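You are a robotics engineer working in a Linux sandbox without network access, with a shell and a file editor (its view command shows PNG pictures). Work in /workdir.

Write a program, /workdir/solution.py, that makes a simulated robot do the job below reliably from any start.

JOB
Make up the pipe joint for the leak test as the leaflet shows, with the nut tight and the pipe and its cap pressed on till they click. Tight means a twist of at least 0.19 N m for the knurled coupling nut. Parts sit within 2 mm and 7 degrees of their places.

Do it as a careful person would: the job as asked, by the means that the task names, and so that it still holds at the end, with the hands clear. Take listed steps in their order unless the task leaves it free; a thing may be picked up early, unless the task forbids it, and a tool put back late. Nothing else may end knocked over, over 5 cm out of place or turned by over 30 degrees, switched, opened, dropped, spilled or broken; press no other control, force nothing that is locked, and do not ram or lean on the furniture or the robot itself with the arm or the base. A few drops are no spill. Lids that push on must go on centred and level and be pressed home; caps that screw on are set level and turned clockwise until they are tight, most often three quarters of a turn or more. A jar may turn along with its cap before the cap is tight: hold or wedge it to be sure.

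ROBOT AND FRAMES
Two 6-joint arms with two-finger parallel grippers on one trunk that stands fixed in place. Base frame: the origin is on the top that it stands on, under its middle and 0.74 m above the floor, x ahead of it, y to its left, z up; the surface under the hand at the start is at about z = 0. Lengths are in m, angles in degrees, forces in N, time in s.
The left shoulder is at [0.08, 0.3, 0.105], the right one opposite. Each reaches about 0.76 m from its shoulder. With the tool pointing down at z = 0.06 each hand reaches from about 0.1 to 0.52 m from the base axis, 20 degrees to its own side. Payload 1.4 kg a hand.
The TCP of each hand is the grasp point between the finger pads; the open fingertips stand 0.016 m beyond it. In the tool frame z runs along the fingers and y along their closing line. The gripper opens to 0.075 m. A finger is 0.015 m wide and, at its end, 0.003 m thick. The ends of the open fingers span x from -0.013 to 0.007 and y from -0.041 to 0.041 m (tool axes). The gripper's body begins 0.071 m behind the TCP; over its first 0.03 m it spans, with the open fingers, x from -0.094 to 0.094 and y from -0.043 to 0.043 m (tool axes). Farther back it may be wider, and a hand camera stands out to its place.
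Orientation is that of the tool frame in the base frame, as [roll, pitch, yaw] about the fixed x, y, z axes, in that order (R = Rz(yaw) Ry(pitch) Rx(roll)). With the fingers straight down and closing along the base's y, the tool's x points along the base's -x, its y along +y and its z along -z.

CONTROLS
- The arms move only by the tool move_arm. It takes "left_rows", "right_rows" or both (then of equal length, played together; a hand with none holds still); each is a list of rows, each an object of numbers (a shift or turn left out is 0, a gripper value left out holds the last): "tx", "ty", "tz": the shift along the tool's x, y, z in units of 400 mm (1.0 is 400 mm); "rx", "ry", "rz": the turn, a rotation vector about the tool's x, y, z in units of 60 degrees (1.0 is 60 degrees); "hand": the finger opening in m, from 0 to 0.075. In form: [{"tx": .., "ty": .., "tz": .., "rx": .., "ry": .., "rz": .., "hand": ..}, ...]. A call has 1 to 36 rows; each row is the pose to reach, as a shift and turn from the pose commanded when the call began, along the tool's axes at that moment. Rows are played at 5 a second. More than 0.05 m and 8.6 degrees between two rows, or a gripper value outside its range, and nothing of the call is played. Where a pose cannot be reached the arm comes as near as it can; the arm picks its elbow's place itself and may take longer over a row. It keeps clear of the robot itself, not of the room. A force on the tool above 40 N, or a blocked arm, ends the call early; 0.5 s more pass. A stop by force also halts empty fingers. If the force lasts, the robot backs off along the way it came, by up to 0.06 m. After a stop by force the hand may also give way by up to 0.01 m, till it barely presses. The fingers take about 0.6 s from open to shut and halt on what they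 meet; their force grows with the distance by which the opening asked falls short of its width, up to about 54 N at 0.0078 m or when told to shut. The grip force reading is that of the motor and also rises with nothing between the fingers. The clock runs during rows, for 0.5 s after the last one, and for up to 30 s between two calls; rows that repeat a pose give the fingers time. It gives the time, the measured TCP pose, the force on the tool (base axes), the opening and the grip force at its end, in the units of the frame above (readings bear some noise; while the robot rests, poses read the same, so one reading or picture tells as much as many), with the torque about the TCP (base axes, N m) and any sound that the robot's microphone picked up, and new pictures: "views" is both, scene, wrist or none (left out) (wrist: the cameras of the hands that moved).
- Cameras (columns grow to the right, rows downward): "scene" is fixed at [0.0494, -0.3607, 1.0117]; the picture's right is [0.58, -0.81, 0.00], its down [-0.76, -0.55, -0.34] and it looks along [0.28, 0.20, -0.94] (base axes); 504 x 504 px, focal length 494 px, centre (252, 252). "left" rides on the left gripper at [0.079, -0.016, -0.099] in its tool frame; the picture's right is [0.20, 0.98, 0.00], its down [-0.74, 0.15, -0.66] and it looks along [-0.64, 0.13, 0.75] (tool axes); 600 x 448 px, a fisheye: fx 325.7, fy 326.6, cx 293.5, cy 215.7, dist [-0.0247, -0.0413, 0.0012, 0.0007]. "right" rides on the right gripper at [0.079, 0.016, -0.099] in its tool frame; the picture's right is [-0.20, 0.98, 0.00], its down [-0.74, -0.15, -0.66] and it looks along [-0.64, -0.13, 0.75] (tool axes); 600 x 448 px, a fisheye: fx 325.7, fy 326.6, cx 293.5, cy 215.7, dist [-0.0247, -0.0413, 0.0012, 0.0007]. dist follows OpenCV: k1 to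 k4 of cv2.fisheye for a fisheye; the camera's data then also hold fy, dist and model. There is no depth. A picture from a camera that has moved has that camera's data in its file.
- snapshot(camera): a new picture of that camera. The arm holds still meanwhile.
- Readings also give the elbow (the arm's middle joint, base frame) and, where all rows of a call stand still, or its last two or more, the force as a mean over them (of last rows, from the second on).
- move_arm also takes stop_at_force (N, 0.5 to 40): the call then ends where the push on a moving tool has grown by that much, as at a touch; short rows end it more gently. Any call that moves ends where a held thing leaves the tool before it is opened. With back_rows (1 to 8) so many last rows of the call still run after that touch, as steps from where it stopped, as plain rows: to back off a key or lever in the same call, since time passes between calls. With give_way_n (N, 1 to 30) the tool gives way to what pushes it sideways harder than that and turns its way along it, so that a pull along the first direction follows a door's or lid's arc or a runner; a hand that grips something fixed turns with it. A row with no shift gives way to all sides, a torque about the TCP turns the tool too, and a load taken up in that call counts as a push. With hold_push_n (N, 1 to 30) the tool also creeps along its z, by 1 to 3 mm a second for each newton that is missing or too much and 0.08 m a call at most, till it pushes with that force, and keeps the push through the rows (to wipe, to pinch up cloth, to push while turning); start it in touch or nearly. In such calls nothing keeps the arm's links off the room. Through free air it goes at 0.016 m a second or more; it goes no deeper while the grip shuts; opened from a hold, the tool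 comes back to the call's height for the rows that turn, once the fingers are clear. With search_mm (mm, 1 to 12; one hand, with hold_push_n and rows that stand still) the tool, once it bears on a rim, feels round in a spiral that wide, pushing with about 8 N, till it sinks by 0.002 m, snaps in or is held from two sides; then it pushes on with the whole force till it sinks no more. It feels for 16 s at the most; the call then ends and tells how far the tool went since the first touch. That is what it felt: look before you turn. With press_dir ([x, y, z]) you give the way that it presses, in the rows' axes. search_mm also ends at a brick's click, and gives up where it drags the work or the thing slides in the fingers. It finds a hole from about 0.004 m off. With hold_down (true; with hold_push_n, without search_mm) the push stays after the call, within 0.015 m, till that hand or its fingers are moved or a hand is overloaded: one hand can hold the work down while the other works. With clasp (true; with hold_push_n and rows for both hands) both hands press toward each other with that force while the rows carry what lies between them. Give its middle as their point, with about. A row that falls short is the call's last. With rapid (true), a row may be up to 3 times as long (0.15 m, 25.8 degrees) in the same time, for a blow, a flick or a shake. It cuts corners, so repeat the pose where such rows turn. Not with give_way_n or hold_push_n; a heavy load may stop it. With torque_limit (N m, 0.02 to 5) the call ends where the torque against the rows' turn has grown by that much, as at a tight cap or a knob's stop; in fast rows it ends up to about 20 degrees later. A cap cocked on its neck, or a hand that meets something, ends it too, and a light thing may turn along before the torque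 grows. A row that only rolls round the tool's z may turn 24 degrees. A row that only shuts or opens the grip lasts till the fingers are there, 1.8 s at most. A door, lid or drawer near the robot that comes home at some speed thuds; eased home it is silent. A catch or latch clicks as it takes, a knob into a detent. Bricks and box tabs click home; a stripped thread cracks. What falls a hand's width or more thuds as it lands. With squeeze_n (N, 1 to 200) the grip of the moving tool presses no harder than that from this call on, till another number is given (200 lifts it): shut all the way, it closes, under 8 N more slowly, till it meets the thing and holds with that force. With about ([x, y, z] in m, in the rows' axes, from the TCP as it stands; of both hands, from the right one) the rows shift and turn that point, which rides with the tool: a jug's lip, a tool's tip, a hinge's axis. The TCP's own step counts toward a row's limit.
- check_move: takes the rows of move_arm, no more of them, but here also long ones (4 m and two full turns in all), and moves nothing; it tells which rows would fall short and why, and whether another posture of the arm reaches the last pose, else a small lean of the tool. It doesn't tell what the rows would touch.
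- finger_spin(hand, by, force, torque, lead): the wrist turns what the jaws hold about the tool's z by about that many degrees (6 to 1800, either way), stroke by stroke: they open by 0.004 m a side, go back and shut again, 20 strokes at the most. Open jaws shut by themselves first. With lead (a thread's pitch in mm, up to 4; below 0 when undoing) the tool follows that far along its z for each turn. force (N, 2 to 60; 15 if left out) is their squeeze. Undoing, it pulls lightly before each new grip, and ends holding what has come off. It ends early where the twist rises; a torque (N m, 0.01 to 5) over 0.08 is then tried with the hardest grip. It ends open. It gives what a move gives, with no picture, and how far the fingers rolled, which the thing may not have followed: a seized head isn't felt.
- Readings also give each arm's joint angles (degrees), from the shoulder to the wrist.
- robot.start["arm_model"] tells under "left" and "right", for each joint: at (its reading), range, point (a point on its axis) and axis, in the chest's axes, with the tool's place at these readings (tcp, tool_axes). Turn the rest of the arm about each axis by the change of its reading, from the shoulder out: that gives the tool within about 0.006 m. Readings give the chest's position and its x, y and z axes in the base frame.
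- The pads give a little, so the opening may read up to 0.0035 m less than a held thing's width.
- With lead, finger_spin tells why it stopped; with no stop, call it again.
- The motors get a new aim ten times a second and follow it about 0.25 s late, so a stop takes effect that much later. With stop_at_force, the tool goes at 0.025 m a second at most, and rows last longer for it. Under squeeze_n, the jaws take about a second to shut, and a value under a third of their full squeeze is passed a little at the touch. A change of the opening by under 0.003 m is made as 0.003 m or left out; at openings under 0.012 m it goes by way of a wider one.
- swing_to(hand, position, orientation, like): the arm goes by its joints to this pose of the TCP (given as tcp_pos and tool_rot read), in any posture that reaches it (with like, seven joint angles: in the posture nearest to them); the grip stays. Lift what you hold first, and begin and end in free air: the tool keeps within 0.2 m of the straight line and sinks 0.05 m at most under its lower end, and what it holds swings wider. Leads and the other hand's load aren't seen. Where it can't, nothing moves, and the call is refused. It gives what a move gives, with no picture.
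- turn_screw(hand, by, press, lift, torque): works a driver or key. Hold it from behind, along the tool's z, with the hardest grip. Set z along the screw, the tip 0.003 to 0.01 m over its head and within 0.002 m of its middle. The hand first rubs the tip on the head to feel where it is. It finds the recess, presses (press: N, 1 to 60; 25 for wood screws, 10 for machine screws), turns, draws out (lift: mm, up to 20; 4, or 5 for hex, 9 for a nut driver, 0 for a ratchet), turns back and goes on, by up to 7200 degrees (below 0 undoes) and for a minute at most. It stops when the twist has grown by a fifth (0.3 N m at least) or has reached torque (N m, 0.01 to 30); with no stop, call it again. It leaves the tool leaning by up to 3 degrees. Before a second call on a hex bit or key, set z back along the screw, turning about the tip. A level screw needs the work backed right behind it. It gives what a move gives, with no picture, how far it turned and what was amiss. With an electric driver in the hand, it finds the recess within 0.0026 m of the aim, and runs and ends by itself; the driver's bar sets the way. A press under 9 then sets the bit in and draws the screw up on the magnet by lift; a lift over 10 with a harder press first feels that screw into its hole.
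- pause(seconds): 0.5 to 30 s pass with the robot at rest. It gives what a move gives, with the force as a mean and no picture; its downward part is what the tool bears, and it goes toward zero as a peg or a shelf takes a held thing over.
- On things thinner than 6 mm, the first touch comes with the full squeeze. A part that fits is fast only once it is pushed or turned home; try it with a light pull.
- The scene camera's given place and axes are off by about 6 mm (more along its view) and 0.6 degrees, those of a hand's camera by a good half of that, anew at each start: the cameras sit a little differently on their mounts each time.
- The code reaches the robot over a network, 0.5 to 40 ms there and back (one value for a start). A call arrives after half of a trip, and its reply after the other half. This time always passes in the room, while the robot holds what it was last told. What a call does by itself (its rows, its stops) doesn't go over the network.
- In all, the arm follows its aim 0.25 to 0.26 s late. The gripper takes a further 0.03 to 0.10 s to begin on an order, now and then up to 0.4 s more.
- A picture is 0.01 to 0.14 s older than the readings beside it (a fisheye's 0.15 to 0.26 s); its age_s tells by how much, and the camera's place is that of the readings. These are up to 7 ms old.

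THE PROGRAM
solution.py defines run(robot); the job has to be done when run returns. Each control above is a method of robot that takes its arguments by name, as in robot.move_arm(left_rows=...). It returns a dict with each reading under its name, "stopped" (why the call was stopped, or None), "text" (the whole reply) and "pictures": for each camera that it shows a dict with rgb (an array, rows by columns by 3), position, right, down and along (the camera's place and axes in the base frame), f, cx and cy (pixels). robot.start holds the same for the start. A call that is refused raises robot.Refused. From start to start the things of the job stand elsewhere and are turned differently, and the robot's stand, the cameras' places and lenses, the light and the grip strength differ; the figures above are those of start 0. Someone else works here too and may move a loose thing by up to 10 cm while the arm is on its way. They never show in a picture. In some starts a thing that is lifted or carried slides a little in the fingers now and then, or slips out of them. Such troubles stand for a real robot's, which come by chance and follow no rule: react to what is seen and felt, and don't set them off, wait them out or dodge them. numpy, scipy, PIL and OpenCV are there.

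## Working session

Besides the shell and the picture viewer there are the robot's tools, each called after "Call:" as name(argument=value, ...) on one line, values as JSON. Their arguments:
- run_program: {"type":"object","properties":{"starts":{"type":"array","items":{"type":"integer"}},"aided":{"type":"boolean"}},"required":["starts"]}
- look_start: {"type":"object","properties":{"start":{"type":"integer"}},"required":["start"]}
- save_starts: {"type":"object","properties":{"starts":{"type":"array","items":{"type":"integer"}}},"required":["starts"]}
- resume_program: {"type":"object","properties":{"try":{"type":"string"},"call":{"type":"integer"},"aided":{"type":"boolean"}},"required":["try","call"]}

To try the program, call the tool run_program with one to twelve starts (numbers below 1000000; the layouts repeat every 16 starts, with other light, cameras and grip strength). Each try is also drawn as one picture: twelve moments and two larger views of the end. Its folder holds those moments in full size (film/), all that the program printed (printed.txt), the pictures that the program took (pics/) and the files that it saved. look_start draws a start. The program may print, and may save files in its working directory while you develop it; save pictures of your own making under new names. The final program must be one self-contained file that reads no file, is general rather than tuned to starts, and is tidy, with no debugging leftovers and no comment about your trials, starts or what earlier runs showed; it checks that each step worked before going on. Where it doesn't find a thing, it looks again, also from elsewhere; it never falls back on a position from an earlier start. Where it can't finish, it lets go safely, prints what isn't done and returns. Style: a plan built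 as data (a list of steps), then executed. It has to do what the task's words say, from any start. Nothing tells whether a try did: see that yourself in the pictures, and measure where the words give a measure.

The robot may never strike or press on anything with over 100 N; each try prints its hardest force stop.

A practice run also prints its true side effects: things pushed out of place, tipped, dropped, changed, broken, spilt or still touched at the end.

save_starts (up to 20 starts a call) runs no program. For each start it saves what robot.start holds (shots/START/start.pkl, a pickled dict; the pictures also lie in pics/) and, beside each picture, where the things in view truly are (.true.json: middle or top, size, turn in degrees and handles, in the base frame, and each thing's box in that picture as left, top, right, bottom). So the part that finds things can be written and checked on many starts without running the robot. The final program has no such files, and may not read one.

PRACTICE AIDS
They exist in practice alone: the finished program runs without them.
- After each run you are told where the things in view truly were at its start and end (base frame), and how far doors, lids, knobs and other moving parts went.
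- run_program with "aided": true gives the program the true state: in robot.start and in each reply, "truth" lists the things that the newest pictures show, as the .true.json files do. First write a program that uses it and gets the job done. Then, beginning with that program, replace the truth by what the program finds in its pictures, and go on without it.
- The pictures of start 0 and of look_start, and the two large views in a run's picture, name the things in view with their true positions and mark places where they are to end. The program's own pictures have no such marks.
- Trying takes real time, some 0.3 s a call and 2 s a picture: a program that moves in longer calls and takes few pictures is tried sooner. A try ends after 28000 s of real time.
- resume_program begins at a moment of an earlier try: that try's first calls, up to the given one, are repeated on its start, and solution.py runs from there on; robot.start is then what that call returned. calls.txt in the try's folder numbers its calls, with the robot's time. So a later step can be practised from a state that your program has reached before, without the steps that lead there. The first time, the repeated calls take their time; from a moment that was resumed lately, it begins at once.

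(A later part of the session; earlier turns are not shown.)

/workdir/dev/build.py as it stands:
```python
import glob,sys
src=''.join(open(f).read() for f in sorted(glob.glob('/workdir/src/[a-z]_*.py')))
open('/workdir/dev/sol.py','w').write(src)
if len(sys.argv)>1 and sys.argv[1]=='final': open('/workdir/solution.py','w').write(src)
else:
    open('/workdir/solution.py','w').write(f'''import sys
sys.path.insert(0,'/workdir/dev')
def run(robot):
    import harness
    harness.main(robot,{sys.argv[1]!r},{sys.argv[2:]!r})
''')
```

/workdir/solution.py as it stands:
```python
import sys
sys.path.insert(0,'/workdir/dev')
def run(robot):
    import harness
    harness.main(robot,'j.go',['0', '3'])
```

```bash
cd /workdir; tail -n 32 src/h_joint.py; cat src/a_head.py src/e_hand.py src/f_scene.py
```

```text
    Step("liner", Job.fit, "push the liner into the pipe"),
    Step("cap", Job.fit, "press the cap on till it clicks"),
    Step("hand", Job.retire, "take the hand away"),
]
TRIES = 4


def execute(job, plan):
    """Does the first step that is not done, again and again; returns the steps that are left."""
    failures = Counter()
    while True:
        left = [step for step in plan if step.name not in job.done]
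        if not left or failures[left[0].name] == TRIES:
            return left
        step = left[0]
        try:
            step.action(job, step.name)
            job.done.append(step.name)
        except (Trouble, job.hand.robot.Refused) as trouble:
            print(f"Trouble with the step '{step.text}': {trouble}.")
            failures[step.name] += 1
            job.recover()


def run(robot):
    job = Job(robot)
    left = execute(job, PLAN)
    if left:
        job.retire()
        print("Not done: " + "; ".join(step.text for step in left) + ".")
    else:
        print("The joint is made up: pipe and cap have clicked, and the nut is tight.")
"""Makes up the pipe joint with the right hand, guided by that hand's camera.

Known shapes are fitted to the edges in each picture; one least-squares fit over all pictures gives both
the things' poses and the arm's errors. PLAN, at the end, lists the steps.
"""
from collections import Counter, namedtuple

import cv2
import numpy as np
from scipy import ndimage
from scipy.spatial.transform import Rotation

MM = 0.001
DEG = np.pi / 180
UP = np.array([0.0, 0.0, 1.0])


# ---------------------------------------------------------------- geometry

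def unit(v):
    v = np.asarray(v, float)
    return v / np.maximum(np.linalg.norm(v, axis=-1, keepdims=True), 1e-12)


def turn(vector):
    return cv2.Rodrigues(np.array(vector, float))[0]


def rotvec(R):
    sine = np.array([R[2, 1] - R[1, 2], R[0, 2] - R[2, 0], R[1, 0] - R[0, 1]]) / 2
    size, cosine = np.linalg.norm(sine), (np.trace(R) - 1) / 2
    if cosine < -0.99:
        return Rotation.from_matrix(R).as_rotvec()
    return sine * np.arctan2(size, cosine) / max(size, 1e-12)


def angle_between(a, b):
    return float(np.degrees(np.arccos(np.clip(unit(a) @ unit(b), -1, 1))))


def aligning(a, b):
    """The shortest turn that takes direction a to direction b."""
    return turn(unit(np.cross(a, b)) * np.radians(angle_between(a, b)))


class Pose:
    """A place p and a turn R."""

    def __init__(self, p=(0, 0, 0), R=None):
        self.p = np.array(p, float)
        self.R = np.eye(3) if R is None else np.array(R, float)

    def __matmul__(self, other):
        return Pose(self.R @ other.p + self.p, self.R @ other.R)

    def __call__(self, points):
        return np.asarray(points, float) @ self.R.T + self.p

    def inv(self):
        return Pose(-self.R.T @ self.p, self.R.T)

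    def moved(self, step):
        """Shifted by step[:3] and turned about its own origin by step[3:], in the outer axes."""
        return Pose(self.p + step[:3], turn(step[3:]) @ self.R)

    def shifted(self, shift):
        return Pose(self.p + shift, self.R)

    def minus(self, other):
        return np.concatenate([self.p - other.p, rotvec(self.R @ other.R.T)])

    @property
    def axis(self):
        return self.R[:, 2]


def hinge(point, vector):
    """A turn by a rotation vector about a point."""
    R = turn(vector)
    return Pose(point - R @ point, R)


def lever(arm):
    """Takes a small shift and turn of one point to those of a point that lies arm away on the same body."""
    x, y, z = arm
    matrix = np.eye(6)
    matrix[:3, 3:] = [[0, z, -y], [-z, 0, x], [y, -x, 0]]
    return matrix


def twice(R):
    matrix = np.zeros((6, 6))
    matrix[:3, :3] = matrix[3:, 3:] = R
    return matrix


def circle(radius, height, count):
    phi = np.linspace(0, 2 * np.pi, count, endpoint=False)
    return np.c_[radius * np.cos(phi), radius * np.sin(phi), np.full(count, height)]


def spread(across, up, tilt, yaw=0.001):
    """Standard deviations, given in mm and degrees, for the six ways that a thing may lie off."""
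    return np.r_[np.array([across, across, up]) * MM, np.array([tilt, tilt, yaw]) * DEG]


# ---------------------------------------------------------------- moving the hand

WIDE = 0.075
ROW_SHIFT, ROW_TURN = 0.4, 60 * DEG
# How far each joint trails its command against friction.
FRICTION = np.array([0.25, 0.3, 0.4, 0.4, 0.35, 0.3]) * DEG
# The most that one move adds to the reckoned lag of the tool behind its command.
LAG_STEP = spread(1, 1, 0.4, 0.4)
STIFFNESS = np.array([80.0, 80, 80, 10, 10, 10])


class Trouble(Exception):
    """A step that did not work."""


def facing(heading, tilt):
    """The tool's turn with the fingers down, leaning outward by tilt along a heading (degrees)."""
    return turn(heading * DEG * UP) @ turn([0, -tilt * DEG, 0]) @ np.diag([-1.0, 1, -1])


def bend(force):
    """How far the tool is bent up beyond what the readings tell, when it bears down with that force."""
    return 0.8 * MM * np.clip(force / 8, 0, 3) ** 2


def between(a, b, step, turn_step=6 * DEG):
    """Poses in even steps from a (left out) to b."""
    change = b.minus(a)
    count = int(max(1, np.ceil(np.linalg.norm(change[:3]) / step), np.ceil(np.linalg.norm(change[3:]) / turn_step)))
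    return [a.moved(change * k / count) for k in range(1, count + 1)]


class Hand:
    """The right hand, moved in true base coordinates."""

    def __init__(self, robot):
        self.robot = robot
        self.chain = Chain(robot.start["arm_model"]["right"], np.array(robot.start["chest position"]))
        self.q, self.lean, self.lag, self.sounds = None, np.zeros(6), np.zeros(6), ""
        self.note(robot.start)
        self.command = self.read
        self.belief = Belief(self.read.inv() @ View(robot.start["pictures"]["right"]).pose)

    def note(self, reply):
        q = np.radians(reply["right_joint angles"])[JOINTS]
        if self.q is not None:
            self.lean = np.clip(self.lean + (q - self.q) / (0.25 * DEG), -1, 1)
        self.q = q
        self.read = Pose(reply["right_tcp_pos"], Rotation.from_euler("xyz", reply["right_tool_rot"], degrees=True).as_matrix())
        self.force, self.torque = np.array(reply["right_ft_force"]), np.array(reply["right_ft_torque"])
        self.opening, self.squeeze, self.text = reply["right_opening"], reply["right_gripper_force"], reply.get("text", "")
        self.stopped = reply.get("stopped") or "out of reach" in self.text
        self.sounds += " ".join(line for line in self.text.splitlines() if line.startswith("heard"))

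    def call(self, control, **arguments):
        self.note(getattr(self.robot, control)(**arguments))

    def error(self, posture):
        """Takes a read pose to the true one; near the last picture, also by what only that picture showed."""
        error = posture.error(self.belief.errors)
        if not self.belief.shots:
            return error
        last = self.belief.shots[-1]
        nearness = np.exp(-np.sum((posture.tool.minus(last.posture.tool) / np.repeat([0.08, 0.35], 3)) ** 2))
        return (error @ posture.tool).moved(nearness * last.slack) @ posture.tool.inv()

    @property
    def tool(self):
        return self.error(Posture(self.chain, self.q, self.lean, self.read)) @ self.read

    def reading_at(self, goal, q=None, margin=2 * DEG):
        """What the pose will read with the tool truly at goal, the joint angles there, and how far they miss."""
        q = self.q if q is None else q
        read, miss = goal, 0.0
        for _ in range(3):
            read = self.error(Posture(self.chain, q, self.lean, read)).inv() @ goal
            q, miss = self.chain.solve(read, q, margin)
        return read, q, miss

    def heading_of(self, place):
        return float(np.degrees(np.arctan2(*(place - self.chain.points[0])[1::-1])))

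    def play(self, poses, opening=None, **options):
        """Commands a run of read poses, one to a row."""
        poses = [pose for a, b in zip([self.command] + poses, poses) for pose in between(a, b, 0.045, 8.2 * DEG)]
        for first in range(0, len(poses), 36):
            rows, batch = [], poses[first:first + 36]
            for pose in batch:
                local = self.command.inv() @ pose
                values = np.r_[local.p / ROW_SHIFT, rotvec(local.R) / ROW_TURN]
                rows.append(dict(zip(("tx", "ty", "tz", "rx", "ry", "rz"), values.tolist())))
                if opening is not None:
                    rows[-1]["hand"] = float(np.clip(opening, 0, WIDE))
            self.call("move_arm", right_rows=rows, **options)
            self.command = self.read if self.stopped else batch[-1]
            if self.stopped:
                break

    def path(self, goals, step, force=0.0):
        """Read poses along straight lines through true poses, each as near as the joints allow."""
        poses, q, corner = [], self.q, self.command
        for goal in goals:
            rest = self.reading_at(goal, q)[0].shifted((bend(self.force[2]) - bend(force)) * UP)
            line = between(corner, self.loaded(rest, force), step)
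            corner = line[-1]
            for pose in line:
                q, miss = self.chain.solve(pose, q)
                poses.append(pose if miss < 0.1 * MM else self.chain.frames(q)[2])
        return poses, q

    def move(self, *goals, step=0.035, rest=1, **options):
        """Goes in straight lines through true poses, and rests for so many rows at the last."""
        poses, _ = self.path(goals, step)
        self.play(poses + poses[-1:] * rest, **options)

    def ease(self, *goals, step=0.003, shake=3.0, steady=(0, 0, 0.01), free=True, force=0.0, **options):
        """Like move, but shakes the joints out of their friction on the way, about a steady point of the tool."""
        poses, q = self.path(goals, step, force)
        points, axes, tool = self.chain.frames(q)
        patterns = FRICTION * (1 - 2 * np.indices([2] * 6).reshape(6, -1).T)[:32]
        quietest = patterns[np.linalg.norm(patterns @ joint_rates(points, axes, tool(steady))[:3].T, axis=1).argmin()]
        twitch = shake * joint_rates(points, axes, tool.p) @ quietest
        sizes = np.r_[np.ones(len(poses)), 1, 0.8, 0.65, 0.5, 0.35, 0.2, 0, 0]
        sizes[-2::-2] *= -1
        poses += poses[-1:] * 8
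        self.play([pose.moved(twitch * size - self.lag * (force == 0)) for pose, size in zip(poses, sizes)], **options)
        if free and not self.stopped:
            change = np.clip(0.4 * (self.read.minus(self.command) - self.lag), -LAG_STEP, LAG_STEP)
            self.lag = np.clip(self.lag + change, -6 * LAG_STEP, 6 * LAG_STEP)

    def loaded(self, rest, force):
        """The command under which the tool stays at the read pose rest and bears down with that force."""
        q, _ = self.chain.solve(rest, self.q, 0)
        points, axes, tool = self.chain.frames(q)
        return self.chain.frames(q - force * joint_rates(points, axes, tool.p)[2] / STIFFNESS)[2] if force else rest

    def grip(self, opening, rows=4, **options):
        self.play([self.command] * rows, opening, **options)

    def holds(self, width):
        return self.opening > width - 0.006

    @property
    def clicked(self):
        return "snap" in self.sounds or "click" in self.sounds

    def shot(self):
        """A picture from where the hand comes to rest, and a Shot to hold what it shows."""
        for _ in range(8):
            before = self.read
            self.call("pause", seconds=0.5)
            if np.linalg.norm(self.read.minus(before) * [1, 1, 1, 0.1, 0.1, 0.1]) < 0.5 * MM:
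                break
        view = View(self.robot.snapshot(camera="right")["pictures"]["right"])
        posture = Posture(self.chain, self.q, self.lean, view.pose @ self.belief.given_mount.inv())
        shot = Shot(posture, SLACK * (1 + bend(self.force[2]) / MM))
        shot.slack[2] = bend(self.force[2])
        view.blind_to_hand(self.opening, self.belief.mount)
        self.belief.in_view(shot, view, ())
        return shot, view


# ---------------------------------------------------------------- finding the things

REACHES = (12, 8, 5, 3, 2, 2)
RING_SEATS = np.array([[x, y, 0] for x in (-40, 40) for y in (-45, 45)]) * MM
LEAST_MATCH = {"stand": 0.55, "thrust ring": 0.45}


class Scene:
    """The things by name, kept in step with the pictures."""

    def __init__(self, hand):
        self.hand, self.belief = hand, hand.belief
        self.things = {}
        self.fingertips = Thing("fingertips", Pose(), held=True)
        self.shot = self.view = None

    def __getitem__(self, name):
        return self.things[name]

    def __contains__(self, name):
        return name in self.things

    def put(self, name, thing):
        self.drop(name)
        self.things[name] = thing
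        return thing

    def drop(self, name):
        """Forgets where a thing is; what earlier pictures of it tell about the arm is kept."""
        thing = self.things.pop(name, None)
        if thing in self.belief.things and sum(thing in shot.sightings for shot in self.belief.shots) < 2:
            self.belief.things.remove(thing)

    def loosen(self, names, doubt):
        for name in names:
            if name in self and not self[name].held:
                self.put(name, Thing(self[name].kind, self[name].pose, doubt))

    def pose_of(self, name):
        thing = self.things[name]
        return self.hand.tool @ thing.pose if thing.held else thing.pose

    def look(self, held=False):
        """Takes a picture and fits the things to it; a held thing only if asked to."""
        self.shot, self.view = self.hand.shot()
        self.refit(REACHES, held)

    def refit(self, reaches, held=False):
        things = [thing for thing in self.things.values() if held or not thing.held]
        hiding = [thing for thing in self.things.values() if thing not in things]
        self.belief.fit(self.shot, self.view, things + [self.fingertips] * (self.hand.opening > WIDE - MM), reaches, hiding)

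    def sees(self, name):
        """Whether the last picture shows the thing where it is thought to be."""
        return name in self and self[name].match > 0.45 and self[name].support > 15

    def posts(self, but=None):
        """What stands about, as rows of x, y, radius and top."""
        rows = []
        for name, thing in self.things.items():
            place = thing.pose.p
            if name == but or thing.held:
                continue
            if name == "stand":
                rows += [(*place[:2], FITTING.radius, FITTING.height), (*place[:2], 0.08, thing.shape.plate.height)]
            elif name == "ring board":
                rows += [(*seat[:2], 0.0155, 0.024) for seat in thing.pose(RING_SEATS)
                         if but not in self or np.linalg.norm((seat - self[but].pose.p)[:2]) > 0.012]
            elif isinstance(thing.shape, Turned):
                rows.append((*place[:2], thing.shape.radius, place[2] + thing.shape.height))
        return np.array(rows).reshape(-1, 4)

    def stand_ins(self, but=None):
        placed = self.belief.in_view(self.shot, self.view, self.things.values())
        return [placed[thing] for name, thing in self.things.items() if name != but]

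    def candidates(self, name, kind, middle, radius, height, doubt):
        """Fits of a shape near middle in the last picture, the best first."""
        others, rough = self.stand_ins(but=name), kind in ("stand", "fitting")
        yaws = np.arange(0, 90, 6) * DEG if kind == "stand" else (0,)
        fits = [Thing(kind, pose, doubt)
                for pose in self.view.scan(kind, middle, radius, height, yaws, 4 if rough else 1.5, others)]
        for fit in fits:
            self.view.refine(fit, (14, 10, 7, 5, 3, 2, 2) if rough else (5, 3, 2, 2), others)
        return sorted(fits, key=lambda fit: -fit.support * fit.match / (fit.support + 15))

    def adopt(self, name, fit, height, doubt):
        """Takes a fit in the last picture for the thing, which stands upright at about that height."""
        upright = Pose(np.r_[fit.pose.p[:2], height], aligning(fit.pose.axis, UP) @ fit.pose.R)
        thing = self.put(name, Thing(fit.kind, upright, doubt))
        self.belief.things.append(thing)
        self.shot.sightings[thing] = self.view.sight(fit, self.stand_ins(but=name), 2)
        self.belief.settle(3)
        self.refit((4, 3, 2, 2))

    def ahead(self):
        """The middle of the stretch of table that the last picture shows."""
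        return self.view.on_level(self.view.centre - [0, 50], 0.0)

    def find(self, name):
        """Seeks a thing all over the last picture."""
        self.drop(name)
        if name == "stand":
            self._find_stand()
        elif name.endswith("board"):
            self._find_board(name)
        else:
            self._find_part(name)
        return name in self

    def _find_stand(self):
        for fitting in self.candidates("stand", "fitting", self.ahead(), 0.2, 0, spread(30, 20, 5))[:2]:
            fits = self.candidates("stand", "stand", fitting.pose.p, 0.01, fitting.pose.p[2], spread(30, 20, 5, 10))
            if fits and shows_well(fits[0], 60):
                return self.adopt("stand", fits[0], 0.0, spread(100, 0.3, 0.1, 20))

    def _find_board(self, name):
        fit = Thing("board", self.view.dark_plate(SHAPES["board"], self.ahead(), 0.25), spread(30, 10, 2, 10))
        self.view.refine(fit, (14, 10, 7, 5, 3, 2, 2), self.stand_ins())
        taken = any(np.linalg.norm(thing.pose.p - fit.pose.p) < 0.13 for thing in self.things.values()
                    if thing.kind in ("board", "stand"))
        if fit.match > 0.8 and fit.support > 50 and not taken:
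            self.adopt(name, fit, 0.0, spread(100, 0.3, 0.1, 20))

    def _find_part(self, name):
        others = [thing for thing in self.things.values() if thing.kind != "board" and not thing.held]
        for fit in self.candidates(name, name, self.ahead(), 0.2, 0.012, spread(20, 6, 0.5)):
            taken = any(np.linalg.norm((other.pose.p - fit.pose.p)[:2]) < fit.shape.radius + 0.008 for other in others)
            pale = name == "thrust ring" and self.view.tone(fit.pose, 0.0168, 0.006) > 0.38 * self.view.tone(fit.pose, 0.035, 0)
            if shows_well(fit, 25) and -0.01 < fit.pose.p[2] < 0.032 and not taken and not pale:
                return self.adopt(name, fit, 0.012, spread(100, 6, 0.3))


def shows_well(thing, support):
    return thing.match > LEAST_MATCH.get(thing.kind, 0.65) and thing.support > support
```

```bash
cd /workdir; cat dev/harness.py dev/j.py; cd dev; python build.py j.go 0 99; diff sol.py sol51.py && echo same
```

```text
import sys,os,pickle,time,traceback,importlib,re
import numpy as np, cv2
import sol
from sol import *
np.set_printoptions(precision=2,suppress=True,linewidth=200)
LOG=None
def say(*a):
    print(*a,file=LOG,flush=True)
U=np.array([1e3,1e3,1e3,1/DEG,1/DEG,1/DEG])
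class Rec:
    def __init__(s,robot,n=0):
        s.robot=robot;s.start=robot.start;s.Refused=robot.Refused;s.n=n;s.truth={};s.log=[];s.keep(robot.start)
    def keep(s,r):
        for t in r.get('truth',[]) or []: s.truth[t['name']]=t
    def __getattr__(s,name):
        f=getattr(s.robot,name)
        def call(**kw):
            s.n+=1;r=f(**kw);s.keep(r)
            rr=dict(r);rr['pictures']={k:{**v,'rgb':cv2.imencode('.png',np.asarray(v['rgb']))[1]} for k,v in r.get('pictures',{}).items()}
            s.log.append((s.n,name,kw,rr))
            o={k:v for k,v in kw.items() if not k.endswith('rows')};rows=kw.get('right_rows')
            extra=' | '.join(l for l in r.get('text','').split('\n') if l and not re.match(r'(t:|left_|right_|chest|pict|Pict|truth|right joints allow)',l))
            say(f'#{s.n}',name,len(rows) if rows else '',o,('hand %.4f'%rows[-1]['hand']) if rows and 'hand' in rows[-1] else '','t',r.get('t'),r.get('right_tcp_pos'),'F',r.get('right_ft_force'),'T',r.get('right_ft_torque'),'o',r.get('right_opening'),r.get('right_gripper_force'),extra[:400])
            return r
        return call
REC=None
def truth(name):
    for k,t in REC.truth.items():
        if k.endswith(name) or (name=='liner' and 'liner' in k): return '%s c=%s tilt=%s z=%s size=%s'%(name,np.array(t['centre'])*1e3,t.get('tilt'),np.array(t.get('foot_top_z',0))*1e3,np.array(t['size'])*1e3)
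def draw(scene,tag):
    v=scene.view;k=1.5
    im=cv2.resize((255*(v.rgb/255.)**.7).astype(np.uint8),None,fx=k,fy=k,interpolation=cv2.INTER_CUBIC)
    P=scene.belief.in_view(scene.shot,v,scene.things.values())
    for t,p in P.items():
        v.blind=v.rim if t.held else v.rim|v.hand
        e,uv,n=v.outline(p,P.values())
        if len(e)<2: continue
        s,w=v.find_edges(e,uv,n,2)
        for u,ss,ww in zip(uv,s,w):
            cv2.circle(im,tuple(np.round(((u+.5)*k-.5)*16).astype(int)),8,(0,255,0) if ww>0.2 and abs(ss)<1 else (255,0,255),-1,cv2.LINE_AA,4)
    cv2.putText(im,f'{REC.n} {tag}',(5,20),0,.6,(255,255,0),2)
    cv2.imwrite(f'ov_{REC.n:03d}.jpg',im[:520,:,::-1],[cv2.IMWRITE_JPEG_QUALITY,90])
def report(scene,tag=''):
    say('   look',tag,'slack',scene.shot.slack*U,' '.join(f'{n}:{t.match:.2f}/{t.support:.0f}' for n,t in scene.things.items() if t.support>0))
    draw(scene,tag)
def checkpoint(state,tag):
    h=state.hand;r=h.robot;h.robot=None;v=state.scene.view;state.scene.view=None
    pickle.dump((state,REC.n,REC.truth),open(f'cp_{tag}.pkl','wb'));h.robot=r;state.scene.view=v
    say('== checkpoint',tag,'call',REC.n)
def restore(path):
    state,REC.n,REC.truth=pickle.load(open('/workdir/runs/'+path,'rb'));state.hand.robot=REC
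    return state
def main(robot,script,args):
    global LOG,REC
    LOG=open('log.txt','w');REC=Rec(robot)
    try:
        name,_,fn=script.partition('.')
        getattr(importlib.import_module(name),fn or 'run')(REC,*args)
    except Exception:
        say(traceback.format_exc());print(traceback.format_exc()[-600:])
    pickle.dump((robot.start,REC.log),open('log.pkl','wb'))

class Replay:
    """Gives back the replies of a recorded run."""
    class Refused(Exception): pass
    def __init__(s,run):
        s.start,s.calls=pickle.load(open(f'/workdir/runs/{run}/log.pkl','rb'));s.i=0
    def __getattr__(s,name):
        def call(**kw):
            r=dict(s.calls[s.i][3]);s.i+=1
            r['pictures']={k:{**v,'rgb':cv2.imdecode(v['rgb'],1)} for k,v in r['pictures'].items()}
            return r
        return call
"""Runs the plan with logging: j.go FIRST LAST [checkpoint]"""
from harness import *
import harness as H, sol
SHORT={'pipe':'marked pipe','nut':'knurled coupling nut','cap':'push-on cap','liner':'pipe liner','seal':'rubber seal'}
def tt(name):
    t=H.REC.truth.get(SHORT.get(name,name))
    return '' if t is None else 'T(%.0f %.0f z%.0f t%d y%.0f)'%(t['centre'][0]*1e3,t['centre'][1]*1e3,t['foot_top_z'][0]*1e3,t['tilt'],t['yaw'])
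JOB=None;NOW=[]
STEP={3:['seal','thrust ring'],7:['liner'],2:['seal']}
def hook():
    if hasattr(Scene,'_hooked'): return
    Scene._hooked=True
    look=Scene.look
    def look2(sc,*a,**k):
        look(sc,*a,**k);j=JOB
        extra=''
        if j and j.held and j.held in sc and 'stand' in sc and ('pipe' in sc or 'pipe' not in j.done):
            l=sc[j.held].pose
            extra='HELD %s loc %s tilt %.1f foot %s %s'%(j.held,l(PARTS[j.held].height*UP)*1e3,angle_between(sc.pose_of(j.held).axis,UP),j.place*1e3,tt(j.held))
        elif j and 'pipe' in j.done and 'pipe' in sc and np.linalg.norm(j.place[:2])<0.01: extra='TIPS %s'%(j.place*1e3)+' '.join(n[:4]+tt(n) for n in PARTS if n!='pipe' and n in NOW)
        say('    look',' '.join(f'{n[:6]}:{t.match:.2f}/{t.support:.0f}' for n,t in sc.things.items() if t.support>3 and t.kind!='board' and (not (j and j.held) or n in (j.held,'pipe') or j.held=='pipe' and n=='stand')),extra)
        draw(sc,'')
    Scene.look=look2
    def wrap(cls,name):
        f=getattr(cls,name)
        def g(s,*a,**k):
            r=f(s,*a,**k);say('  >',name,*[x for x in a if isinstance(x,(str,int,float))],'->',r if not isinstance(r,Pose) else '');return r
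        setattr(cls,name,g)
    f0=Job.sees_seal_on_rim
    def sor(s):
        r=f0(s);say('  > seal_on_rim',r and s.on_axis(s.scene['seal'].pose(0.003*UP))[:2]*1e3,r and '%.2f'%s.scene['seal'].match,tt('seal'));return r
    Job.sees_seal_on_rim=sor
    for n in ('find',): wrap(Scene,n)
    for n in ('choose_grip','straddle','press','pick','slide','thread','measure','tamp','lift','search','survey'): wrap(Job,n)
def start(robot,cp=None):
    global JOB
    hook()
    JOB=restore(cp) if cp else Job(robot)
    return JOB
def logged(k,step):
    def action(job,name):
        say('=====',k,step.text,'lag',job.hand.lag*U);NOW[:]=STEP.get(k,[])
        try: step.action(job,name)
        except Trouble as e:
            say('TROUBLE',e);raise
        job.done.append(name);say('   ',*[n+tt(n) for n in job.done[-2:]]);checkpoint(job,str(k));job.done.pop()
    return step._replace(action=action)
def go(robot,first='0',last='99',cp=None):
    job=start(robot,cp)
    left=execute(job,[logged(k,s) for k,s in enumerate(PLAN) if k<=int(last)])
    if left: job.retire();print('Not done',[s.name for s in left])
same
```

Call:
run_program(starts=[59,60,61,62,63,64,65,66,67,68,69,70], aided=true)

```text
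start 59: the program ran to its end; ended at 810 s after 538 calls; force stops 0; side effects: none; picture: runs/051_start59/film.png
truly, at the start (base frame, m): fitting stand middle [0.38, -0.2, 0.043], turned -90.0 degrees; rubber seal middle [0.35, 0.04, 0.023], turned -90.0 degrees; thrust ring middle [0.35, 0.12, 0.022], turned -90.0 degrees; grip ring middle [0.44, 0.04, 0.023], turned -90.0 degrees; pipe liner middle [0.453, 0.136, 0.022], turned -65.0 degrees; marked pipe middle [0.425, -0.511, 0.068], turned -69.0 degrees; knurled coupling nut middle [0.359, -0.529, 0.029], turned 3.0 degrees; push-on cap middle [0.339, -0.44, 0.031], turned 56.0 degrees; coupling board middle [0.364, -0.491, 0.014], turned -69.0 degrees; ring board middle [0.395, 0.08, 0.012], turned -90.0 degrees
truly, at the end (base frame, m): fitting stand middle [0.38, -0.2, 0.043], turned -90.0 degrees; rubber seal middle [0.367, -0.2, 0.073], turned -119.0 degrees; thrust ring middle [0.367, -0.2, 0.081], turned -128.0 degrees; grip ring middle [0.367, -0.2, 0.093], turned -114.0 degrees; pipe liner middle [0.367, -0.2, 0.15], turned -94.0 degrees; marked pipe middle [0.367, -0.2, 0.1], turned -22.0 degrees; knurled coupling nut middle [0.367, -0.2, 0.088], turned 56.0 degrees; push-on cap middle [0.367, -0.2, 0.161], turned 99.0 degrees; ring board middle [0.395, 0.08, 0.012], turned -90.0 degrees; coupling board middle [0.364, -0.491, 0.014], turned -69.0 degrees; pipe joint leaflet middle [0.607, -0.199, 0.133], turned -90.0 degrees

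start 60: the program ran to its end; ended at 855 s after 612 calls; force stops 0; side effects: none; picture: runs/051_start60/film.png
truly, at the start (base frame, m): fitting stand middle [0.33, -0.2, 0.043], turned -90.0 degrees; rubber seal middle [0.3, 0.04, 0.023], turned -90.0 degrees; thrust ring middle [0.3, 0.12, 0.022], turned -90.0 degrees; grip ring middle [0.39, 0.04, 0.023], turned -90.0 degrees; pipe liner middle [0.39, 0.12, 0.022], turned -90.0 degrees; marked pipe middle [0.382, -0.51, 0.068], turned -92.0 degrees; knurled coupling nut middle [0.308, -0.523, 0.029], turned -128.0 degrees; push-on cap middle [0.385, -0.43, 0.031], turned -92.0 degrees; coupling board middle [0.334, -0.468, 0.014], turned -92.0 degrees; ring board middle [0.345, 0.08, 0.012], turned -90.0 degrees
truly, at the end (base frame, m): fitting stand middle [0.33, -0.2, 0.043], turned -90.0 degrees; rubber seal middle [0.318, -0.2, 0.073], turned -124.0 degrees; thrust ring middle [0.317, -0.2, 0.081], turned -129.0 degrees; grip ring middle [0.317, -0.2, 0.094], turned -115.0 degrees; pipe liner middle [0.427, -0.025, 0.01], turned 178.0 degrees; marked pipe middle [0.317, -0.2, 0.1], turned -36.0 degrees; knurled coupling nut middle [0.317, -0.2, 0.088], turned -100.0 degrees; push-on cap middle [0.385, -0.43, 0.031], turned -92.0 degrees; coupling board middle [0.334, -0.467, 0.014], turned -92.0 degrees; ring board middle [0.345, 0.08, 0.012], turned -90.0 degrees; pipe joint leaflet middle [0.652, -0.242, 0.133], turned -93.0 degrees
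Trouble with the step 'push the liner into the pipe': the liner slipped out.
Trouble with the step 'push the liner into the pipe': the liner was not found.
Trouble with the step 'push the liner into the pipe': the liner was not found.
Trouble with the step 'push the liner into the pipe': the liner was not found.
Not done ['liner', 'cap', 'hand']

start 61: the program ran to its end; ended at 849 s after 560 calls; force stops 0; side effects: none; picture: runs/051_start61/film.png
truly, at the start (base frame, m): fitting stand middle [0.38, -0.2, 0.043], turned -90.0 degrees; rubber seal middle [0.349, 0.051, 0.023], turned -89.0 degrees; thrust ring middle [0.347, 0.131, 0.022], turned -89.0 degrees; grip ring middle [0.439, 0.054, 0.023], turned -89.0 degrees; pipe liner middle [0.437, 0.134, 0.022], turned -89.0 degrees; marked pipe middle [0.433, -0.526, 0.068], turned -98.0 degrees; knurled coupling nut middle [0.337, -0.531, 0.029], turned -157.0 degrees; push-on cap middle [0.444, -0.446, 0.031], turned -98.0 degrees; coupling board middle [0.389, -0.479, 0.014], turned -98.0 degrees; ring board middle [0.393, 0.093, 0.012], turned -89.0 degrees
truly, at the end (base frame, m): fitting stand middle [0.38, -0.2, 0.043], turned -90.0 degrees; rubber seal middle [0.367, -0.2, 0.073], turned -121.0 degrees; thrust ring middle [0.367, -0.2, 0.081], turned -126.0 degrees; grip ring middle [0.367, -0.2, 0.093], turned -114.0 degrees; pipe liner middle [0.367, -0.2, 0.15], turned -121.0 degrees; marked pipe middle [0.367, -0.2, 0.1], turned -48.0 degrees; knurled coupling nut middle [0.367, -0.2, 0.088], turned -98.0 degrees; push-on cap middle [0.367, -0.2, 0.161], turned -58.0 degrees; ring board middle [0.393, 0.092, 0.012], turned -89.0 degrees; coupling board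 middle [0.389, -0.479, 0.014], turned -98.0 degrees; pipe joint leaflet middle [0.635, -0.186, 0.133], turned -90.0 degrees

start 62: the program ran to its end; ended at 780 s after 519 calls; force stops 0; side effects: none; picture: runs/051_start62/film.png
truly, at the start (base frame, m): fitting stand middle [0.38, -0.2, 0.043], turned -90.0 degrees; rubber seal middle [0.35, 0.04, 0.023], turned -90.0 degrees; thrust ring middle [0.35, 0.12, 0.022], turned -90.0 degrees; grip ring middle [0.44, 0.04, 0.023], turned -90.0 degrees; pipe liner middle [0.426, 0.103, 0.022], turned 140.0 degrees; marked pipe middle [0.433, -0.533, 0.068], turned -100.0 degrees; knurled coupling nut middle [0.353, -0.535, 0.029], turned 63.0 degrees; push-on cap middle [0.446, -0.454, 0.031], turned -100.0 degrees; coupling board middle [0.39, -0.485, 0.014], turned -100.0 degrees; ring board middle [0.395, 0.08, 0.012], turned -90.0 degrees
truly, at the end (base frame, m): fitting stand middle [0.38, -0.2, 0.043], turned -90.0 degrees; rubber seal middle [0.367, -0.2, 0.073], turned -125.0 degrees; thrust ring middle [0.367, -0.2, 0.081], turned -125.0 degrees; grip ring middle [0.367, -0.2, 0.093], turned -114.0 degrees; pipe liner middle [0.366, -0.2, 0.15], turned 110.0 degrees; marked pipe middle [0.367, -0.2, 0.1], turned -50.0 degrees; knurled coupling nut middle [0.367, -0.2, 0.088], turned 121.0 degrees; push-on cap middle [0.367, -0.2, 0.161], turned -58.0 degrees; ring board middle [0.395, 0.08, 0.012], turned -90.0 degrees; coupling board middle [0.39, -0.485, 0.014], turned -100.0 degrees; pipe joint leaflet middle [0.626, -0.231, 0.133], turned -87.0 degrees

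start 63: the program ran to its end; ended at 783 s after 521 calls; force stops 0; side effects: none; picture: runs/051_start63/film.png
truly, at the start (base frame, m): fitting stand middle [0.38, -0.2, 0.043], turned -90.0 degrees; rubber seal middle [0.35, 0.04, 0.023], turned -90.0 degrees; thrust ring middle [0.35, 0.12, 0.022], turned -90.0 degrees; grip ring middle [0.44, 0.04, 0.023], turned -90.0 degrees; pipe liner middle [0.441, 0.096, 0.022], turned -143.0 degrees; marked pipe middle [0.438, -0.502, 0.068], turned -99.0 degrees; knurled coupling nut middle [0.339, -0.47, 0.029], turned 84.0 degrees; push-on cap middle [0.451, -0.423, 0.031], turned -99.0 degrees; coupling board middle [0.395, -0.455, 0.014], turned -99.0 degrees; ring board middle [0.395, 0.08, 0.012], turned -90.0 degrees; pipe joint leaflet middle [0.619, -0.184, 0.133], turned -89.0 degrees
truly, at the end (base frame, m): fitting stand middle [0.38, -0.2, 0.043], turned -90.0 degrees; rubber seal middle [0.368, -0.2, 0.073], turned -148.0 degrees; thrust ring middle [0.367, -0.2, 0.081], turned -131.0 degrees; grip ring middle [0.366, -0.201, 0.094], turned -114.0 degrees; pipe liner middle [0.367, -0.2, 0.15], turned -172.0 degrees; marked pipe middle [0.367, -0.2, 0.1], turned -54.0 degrees; knurled coupling nut middle [0.367, -0.2, 0.088], turned 133.0 degrees; push-on cap middle [0.367, -0.2, 0.161], turned -64.0 degrees; ring board middle [0.395, 0.08, 0.012], turned -90.0 degrees; coupling board middle [0.395, -0.455, 0.014], turned -100.0 degrees; pipe joint leaflet middle [0.619, -0.184, 0.133], turned -89.0 degrees

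start 64: the program ran to its end; ended at 875 s after 589 calls; force stops 0; side effects: none; picture: runs/051_start64/film.png
truly, at the start (base frame, m): fitting stand middle [0.38, -0.2, 0.043], turned -90.0 degrees; rubber seal middle [0.35, 0.04, 0.023], turned -90.0 degrees; thrust ring middle [0.382, 0.107, 0.014], turned 161.0 degrees; grip ring middle [0.44, 0.04, 0.023], turned -90.0 degrees; pipe liner middle [0.44, 0.12, 0.022], turned -90.0 degrees; marked pipe middle [0.434, -0.521, 0.068], turned -91.0 degrees; knurled coupling nut middle [0.346, -0.444, 0.029], turned -91.0 degrees; push-on cap middle [0.436, -0.44, 0.031], turned -91.0 degrees; coupling board middle [0.385, -0.48, 0.014], turned -91.0 degrees; pipe joint leaflet middle [0.62, -0.204, 0.133], turned -92.0 degrees; ring board middle [0.395, 0.08, 0.012], turned -90.0 degrees
truly, at the end (base frame, m): fitting stand middle [0.38, -0.2, 0.043], turned -90.0 degrees; rubber seal middle [0.367, -0.2, 0.073], turned -145.0 degrees; thrust ring middle [0.367, -0.2, 0.081], turned -175.0 degrees; grip ring middle [0.367, -0.2, 0.093], turned -116.0 degrees; pipe liner middle [0.367, -0.2, 0.15], turned -120.0 degrees; marked pipe middle [0.367, -0.2, 0.1], turned -42.0 degrees; knurled coupling nut middle [0.367, -0.2, 0.088], turned -46.0 degrees; push-on cap middle [0.367, -0.2, 0.161], turned -53.0 degrees; ring board middle [0.394, 0.079, 0.012], turned -90.0 degrees; coupling board middle [0.385, -0.48, 0.014], turned -91.0 degrees; pipe joint leaflet middle [0.62, -0.204, 0.133], turned -92.0 degrees

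start 65: the program ran to its end; ended at 822 s after 553 calls; force stops 0; side effects: none; picture: runs/051_start65/film.png
truly, at the start (base frame, m): fitting stand middle [0.38, -0.2, 0.043], turned -90.0 degrees; rubber seal middle [0.35, 0.04, 0.023], turned -90.0 degrees; thrust ring middle [0.35, 0.12, 0.022], turned -90.0 degrees; grip ring middle [0.44, 0.04, 0.023], turned -90.0 degrees; pipe liner middle [0.407, 0.112, 0.022], turned -146.0 degrees; marked pipe middle [0.424, -0.535, 0.068], turned -95.0 degrees; knurled coupling nut middle [0.342, -0.452, 0.029], turned -95.0 degrees; push-on cap middle [0.345, -0.526, 0.031], turned 75.0 degrees; coupling board middle [0.378, -0.491, 0.014], turned -95.0 degrees; ring board middle [0.395, 0.08, 0.012], turned -90.0 degrees
truly, at the end (base frame, m): fitting stand middle [0.38, -0.2, 0.043], turned -90.0 degrees; rubber seal middle [0.367, -0.2, 0.073], turned -125.0 degrees; thrust ring middle [0.367, -0.2, 0.081], turned -130.0 degrees; grip ring middle [0.367, -0.2, 0.094], turned -130.0 degrees; pipe liner middle [0.366, -0.2, 0.15], turned 176.0 degrees; marked pipe middle [0.367, -0.2, 0.1], turned -41.0 degrees; knurled coupling nut middle [0.367, -0.2, 0.088], turned -46.0 degrees; push-on cap middle [0.367, -0.2, 0.161], turned 135.0 degrees; ring board middle [0.395, 0.08, 0.012], turned -90.0 degrees; coupling board middle [0.379, -0.491, 0.014], turned -95.0 degrees; pipe joint leaflet middle [0.614, -0.18, 0.133], turned -89.0 degrees

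start 66: the program ran to its end; ended at 771 s after 505 calls; force stops 0; side effects: none; picture: runs/051_start66/film.png
truly, at the start (base frame, m): fitting stand middle [0.38, -0.2, 0.043], turned -90.0 degrees; rubber seal middle [0.35, 0.04, 0.023], turned -90.0 degrees; thrust ring middle [0.35, 0.12, 0.022], turned -90.0 degrees; grip ring middle [0.44, 0.04, 0.023], turned -90.0 degrees; pipe liner middle [0.402, 0.117, 0.022], turned -114.0 degrees; marked pipe middle [0.449, -0.509, 0.068], turned -89.0 degrees; knurled coupling nut middle [0.358, -0.436, 0.029], turned -89.0 degrees; push-on cap middle [0.37, -0.517, 0.031], turned 31.0 degrees; coupling board middle [0.399, -0.47, 0.014], turned -89.0 degrees; ring board middle [0.395, 0.08, 0.012], turned -90.0 degrees
truly, at the end (base frame, m): fitting stand middle [0.38, -0.2, 0.043], turned -90.0 degrees; rubber seal middle [0.367, -0.2, 0.073], turned -121.0 degrees; thrust ring middle [0.367, -0.2, 0.081], turned -120.0 degrees; grip ring middle [0.367, -0.2, 0.093], turned -114.0 degrees; pipe liner middle [0.367, -0.2, 0.15], turned -138.0 degrees; marked pipe middle [0.367, -0.2, 0.1], turned -44.0 degrees; knurled coupling nut middle [0.367, -0.2, 0.088], turned -47.0 degrees; push-on cap middle [0.367, -0.2, 0.161], turned 84.0 degrees; ring board middle [0.395, 0.08, 0.012], turned -90.0 degrees; coupling board middle [0.399, -0.47, 0.014], turned -89.0 degrees; pipe joint leaflet middle [0.626, -0.212, 0.133], turned -91.0 degrees

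start 67: the program ran to its end; ended at 1107 s after 744 calls; force stops 0; side effects: none; picture: runs/051_start67/film.png
truly, at the start (base frame, m): fitting stand middle [0.28, -0.2, 0.043], turned -90.0 degrees; rubber seal middle [0.25, 0.04, 0.023], turned -90.0 degrees; thrust ring middle [0.25, 0.12, 0.022], turned -90.0 degrees; grip ring middle [0.34, 0.04, 0.023], turned -90.0 degrees; pipe liner middle [0.302, 0.126, 0.022], turned -116.0 degrees; marked pipe middle [0.337, -0.523, 0.068], turned -100.0 degrees; knurled coupling nut middle [0.281, -0.529, 0.029], turned -103.0 degrees; push-on cap middle [0.352, -0.444, 0.031], turned -100.0 degrees; coupling board middle [0.295, -0.474, 0.014], turned -100.0 degrees; ring board middle [0.295, 0.08, 0.012], turned -90.0 degrees
truly, at the end (base frame, m): fitting stand middle [0.28, -0.2, 0.043], turned -90.0 degrees; rubber seal middle [0.234, 0.084, 0.011], turned -38.0 degrees; thrust ring middle [0.254, 0.122, 0.022], turned -74.0 degrees; grip ring middle [0.341, 0.04, 0.023], turned -91.0 degrees; pipe liner middle [0.304, 0.127, 0.022], turned -117.0 degrees; marked pipe middle [0.267, -0.2, 0.1], turned -34.0 degrees; knurled coupling nut middle [0.281, -0.529, 0.029], turned -103.0 degrees; push-on cap middle [0.351, -0.444, 0.031], turned -100.0 degrees; coupling board middle [0.295, -0.474, 0.014], turned -100.0 degrees; ring board middle [0.297, 0.081, 0.012], turned -91.0 degrees; pipe joint leaflet middle [0.529, -0.193, 0.133], turned -88.0 degrees
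Trouble with the step 'lay the seal on the pipe': the seal could not be picked up.
Trouble with the step 'lay the seal on the pipe': the seal could not be picked up.
Trouble with the step 'lay the seal on the pipe': the seal could not be picked up.
Trouble with the step 'lay the seal on the pipe': the seal could not be picked up.
Not done ['seal', 'thrust ring', 'grip ring', 'nut', 'tight nut', 'liner', 'cap', 'hand']

start 68: the program ran to its end; ended at 798 s after 531 calls; force stops 0; side effects: none; picture: runs/051_start68/film.png
truly, at the start (base frame, m): fitting stand middle [0.38, -0.2, 0.043], turned -90.0 degrees; rubber seal middle [0.35, 0.04, 0.023], turned -90.0 degrees; thrust ring middle [0.35, 0.12, 0.022], turned -90.0 degrees; grip ring middle [0.44, 0.04, 0.023], turned -90.0 degrees; pipe liner middle [0.399, 0.136, 0.022], turned 95.0 degrees; marked pipe middle [0.443, -0.52, 0.068], turned -96.0 degrees; knurled coupling nut middle [0.342, -0.499, 0.029], turned -146.0 degrees; push-on cap middle [0.44, -0.47, 0.031], turned -95.0 degrees; coupling board middle [0.397, -0.475, 0.014], turned -96.0 degrees; ring board middle [0.395, 0.08, 0.012], turned -90.0 degrees
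truly, at the end (base frame, m): fitting stand middle [0.38, -0.2, 0.043], turned -90.0 degrees; rubber seal middle [0.367, -0.2, 0.073], turned -121.0 degrees; thrust ring middle [0.367, -0.2, 0.081], turned -123.0 degrees; grip ring middle [0.367, -0.2, 0.093], turned -115.0 degrees; pipe liner middle [0.367, -0.2, 0.15], turned 61.0 degrees; marked pipe middle [0.367, -0.2, 0.1], turned -48.0 degrees; knurled coupling nut middle [0.367, -0.2, 0.088], turned -94.0 degrees; push-on cap middle [0.367, -0.2, 0.161], turned -22.0 degrees; ring board middle [0.395, 0.08, 0.012], turned -90.0 degrees; coupling board middle [0.397, -0.475, 0.014], turned -96.0 degrees; pipe joint leaflet middle [0.621, -0.15, 0.133], turned -87.0 degrees

start 69: the program ran to its end; ended at 898 s after 598 calls; force stops 0; side effects: none; picture: runs/051_start69/film.png
truly, at the start (base frame, m): fitting stand middle [0.38, -0.2, 0.043], turned -90.0 degrees; rubber seal middle [0.35, 0.04, 0.023], turned -90.0 degrees; thrust ring middle [0.35, 0.12, 0.022], turned -90.0 degrees; grip ring middle [0.44, 0.04, 0.023], turned -90.0 degrees; pipe liner middle [0.41, 0.091, 0.022], turned -107.0 degrees; marked pipe middle [0.438, -0.526, 0.068], turned -87.0 degrees; knurled coupling nut middle [0.339, -0.529, 0.029], turned 148.0 degrees; push-on cap middle [0.396, -0.445, 0.031], turned -157.0 degrees; coupling board middle [0.385, -0.489, 0.014], turned -87.0 degrees; ring board middle [0.395, 0.08, 0.012], turned -90.0 degrees
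truly, at the end (base frame, m): fitting stand middle [0.38, -0.2, 0.043], turned -90.0 degrees; rubber seal middle [0.367, -0.2, 0.073], turned -124.0 degrees; thrust ring middle [0.367, -0.199, 0.081], turned -125.0 degrees; grip ring middle [0.367, -0.2, 0.093], turned -117.0 degrees; pipe liner middle [0.366, -0.2, 0.15], turned -139.0 degrees; marked pipe middle [0.367, -0.2, 0.1], turned -36.0 degrees; knurled coupling nut middle [0.367, -0.2, 0.088], turned -152.0 degrees; push-on cap middle [0.367, -0.2, 0.161], turned -116.0 degrees; ring board middle [0.395, 0.078, 0.012], turned -90.0 degrees; coupling board middle [0.385, -0.489, 0.014], turned -87.0 degrees; pipe joint leaflet middle [0.627, -0.241, 0.133], turned -91.0 degrees

start 70: the program ran to its end; ended at 803 s after 537 calls; force stops 0; side effects: none; picture: runs/051_start70/film.png
truly, at the start (base frame, m): fitting stand middle [0.33, -0.2, 0.043], turned -90.0 degrees; rubber seal middle [0.3, 0.04, 0.023], turned -90.0 degrees; thrust ring middle [0.3, 0.12, 0.022], turned -90.0 degrees; grip ring middle [0.39, 0.04, 0.023], turned -90.0 degrees; pipe liner middle [0.375, 0.107, 0.022], turned -166.0 degrees; marked pipe middle [0.397, -0.519, 0.068], turned -95.0 degrees; knurled coupling nut middle [0.319, -0.487, 0.029], turned -45.0 degrees; push-on cap middle [0.404, -0.439, 0.031], turned -95.0 degrees; coupling board middle [0.35, -0.475, 0.014], turned -95.0 degrees; pipe joint leaflet middle [0.584, -0.161, 0.133], turned -89.0 degrees; ring board middle [0.345, 0.08, 0.012], turned -90.0 degrees
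truly, at the end (base frame, m): fitting stand middle [0.33, -0.2, 0.043], turned -90.0 degrees; rubber seal middle [0.317, -0.2, 0.073], turned -127.0 degrees; thrust ring middle [0.318, -0.2, 0.081], turned -127.0 degrees; grip ring middle [0.317, -0.2, 0.093], turned -114.0 degrees; pipe liner middle [0.317, -0.2, 0.15], turned 179.0 degrees; marked pipe middle [0.317, -0.2, 0.1], turned -42.0 degrees; knurled coupling nut middle [0.317, -0.2, 0.088], turned 10.0 degrees; push-on cap middle [0.317, -0.2, 0.161], turned -53.0 degrees; coupling board middle [0.35, -0.475, 0.014], turned -95.0 degrees; ring board middle [0.345, 0.08, 0.012], turned -90.0 degrees; pipe joint leaflet middle [0.584, -0.161, 0.133], turned -89.0 degrees
```

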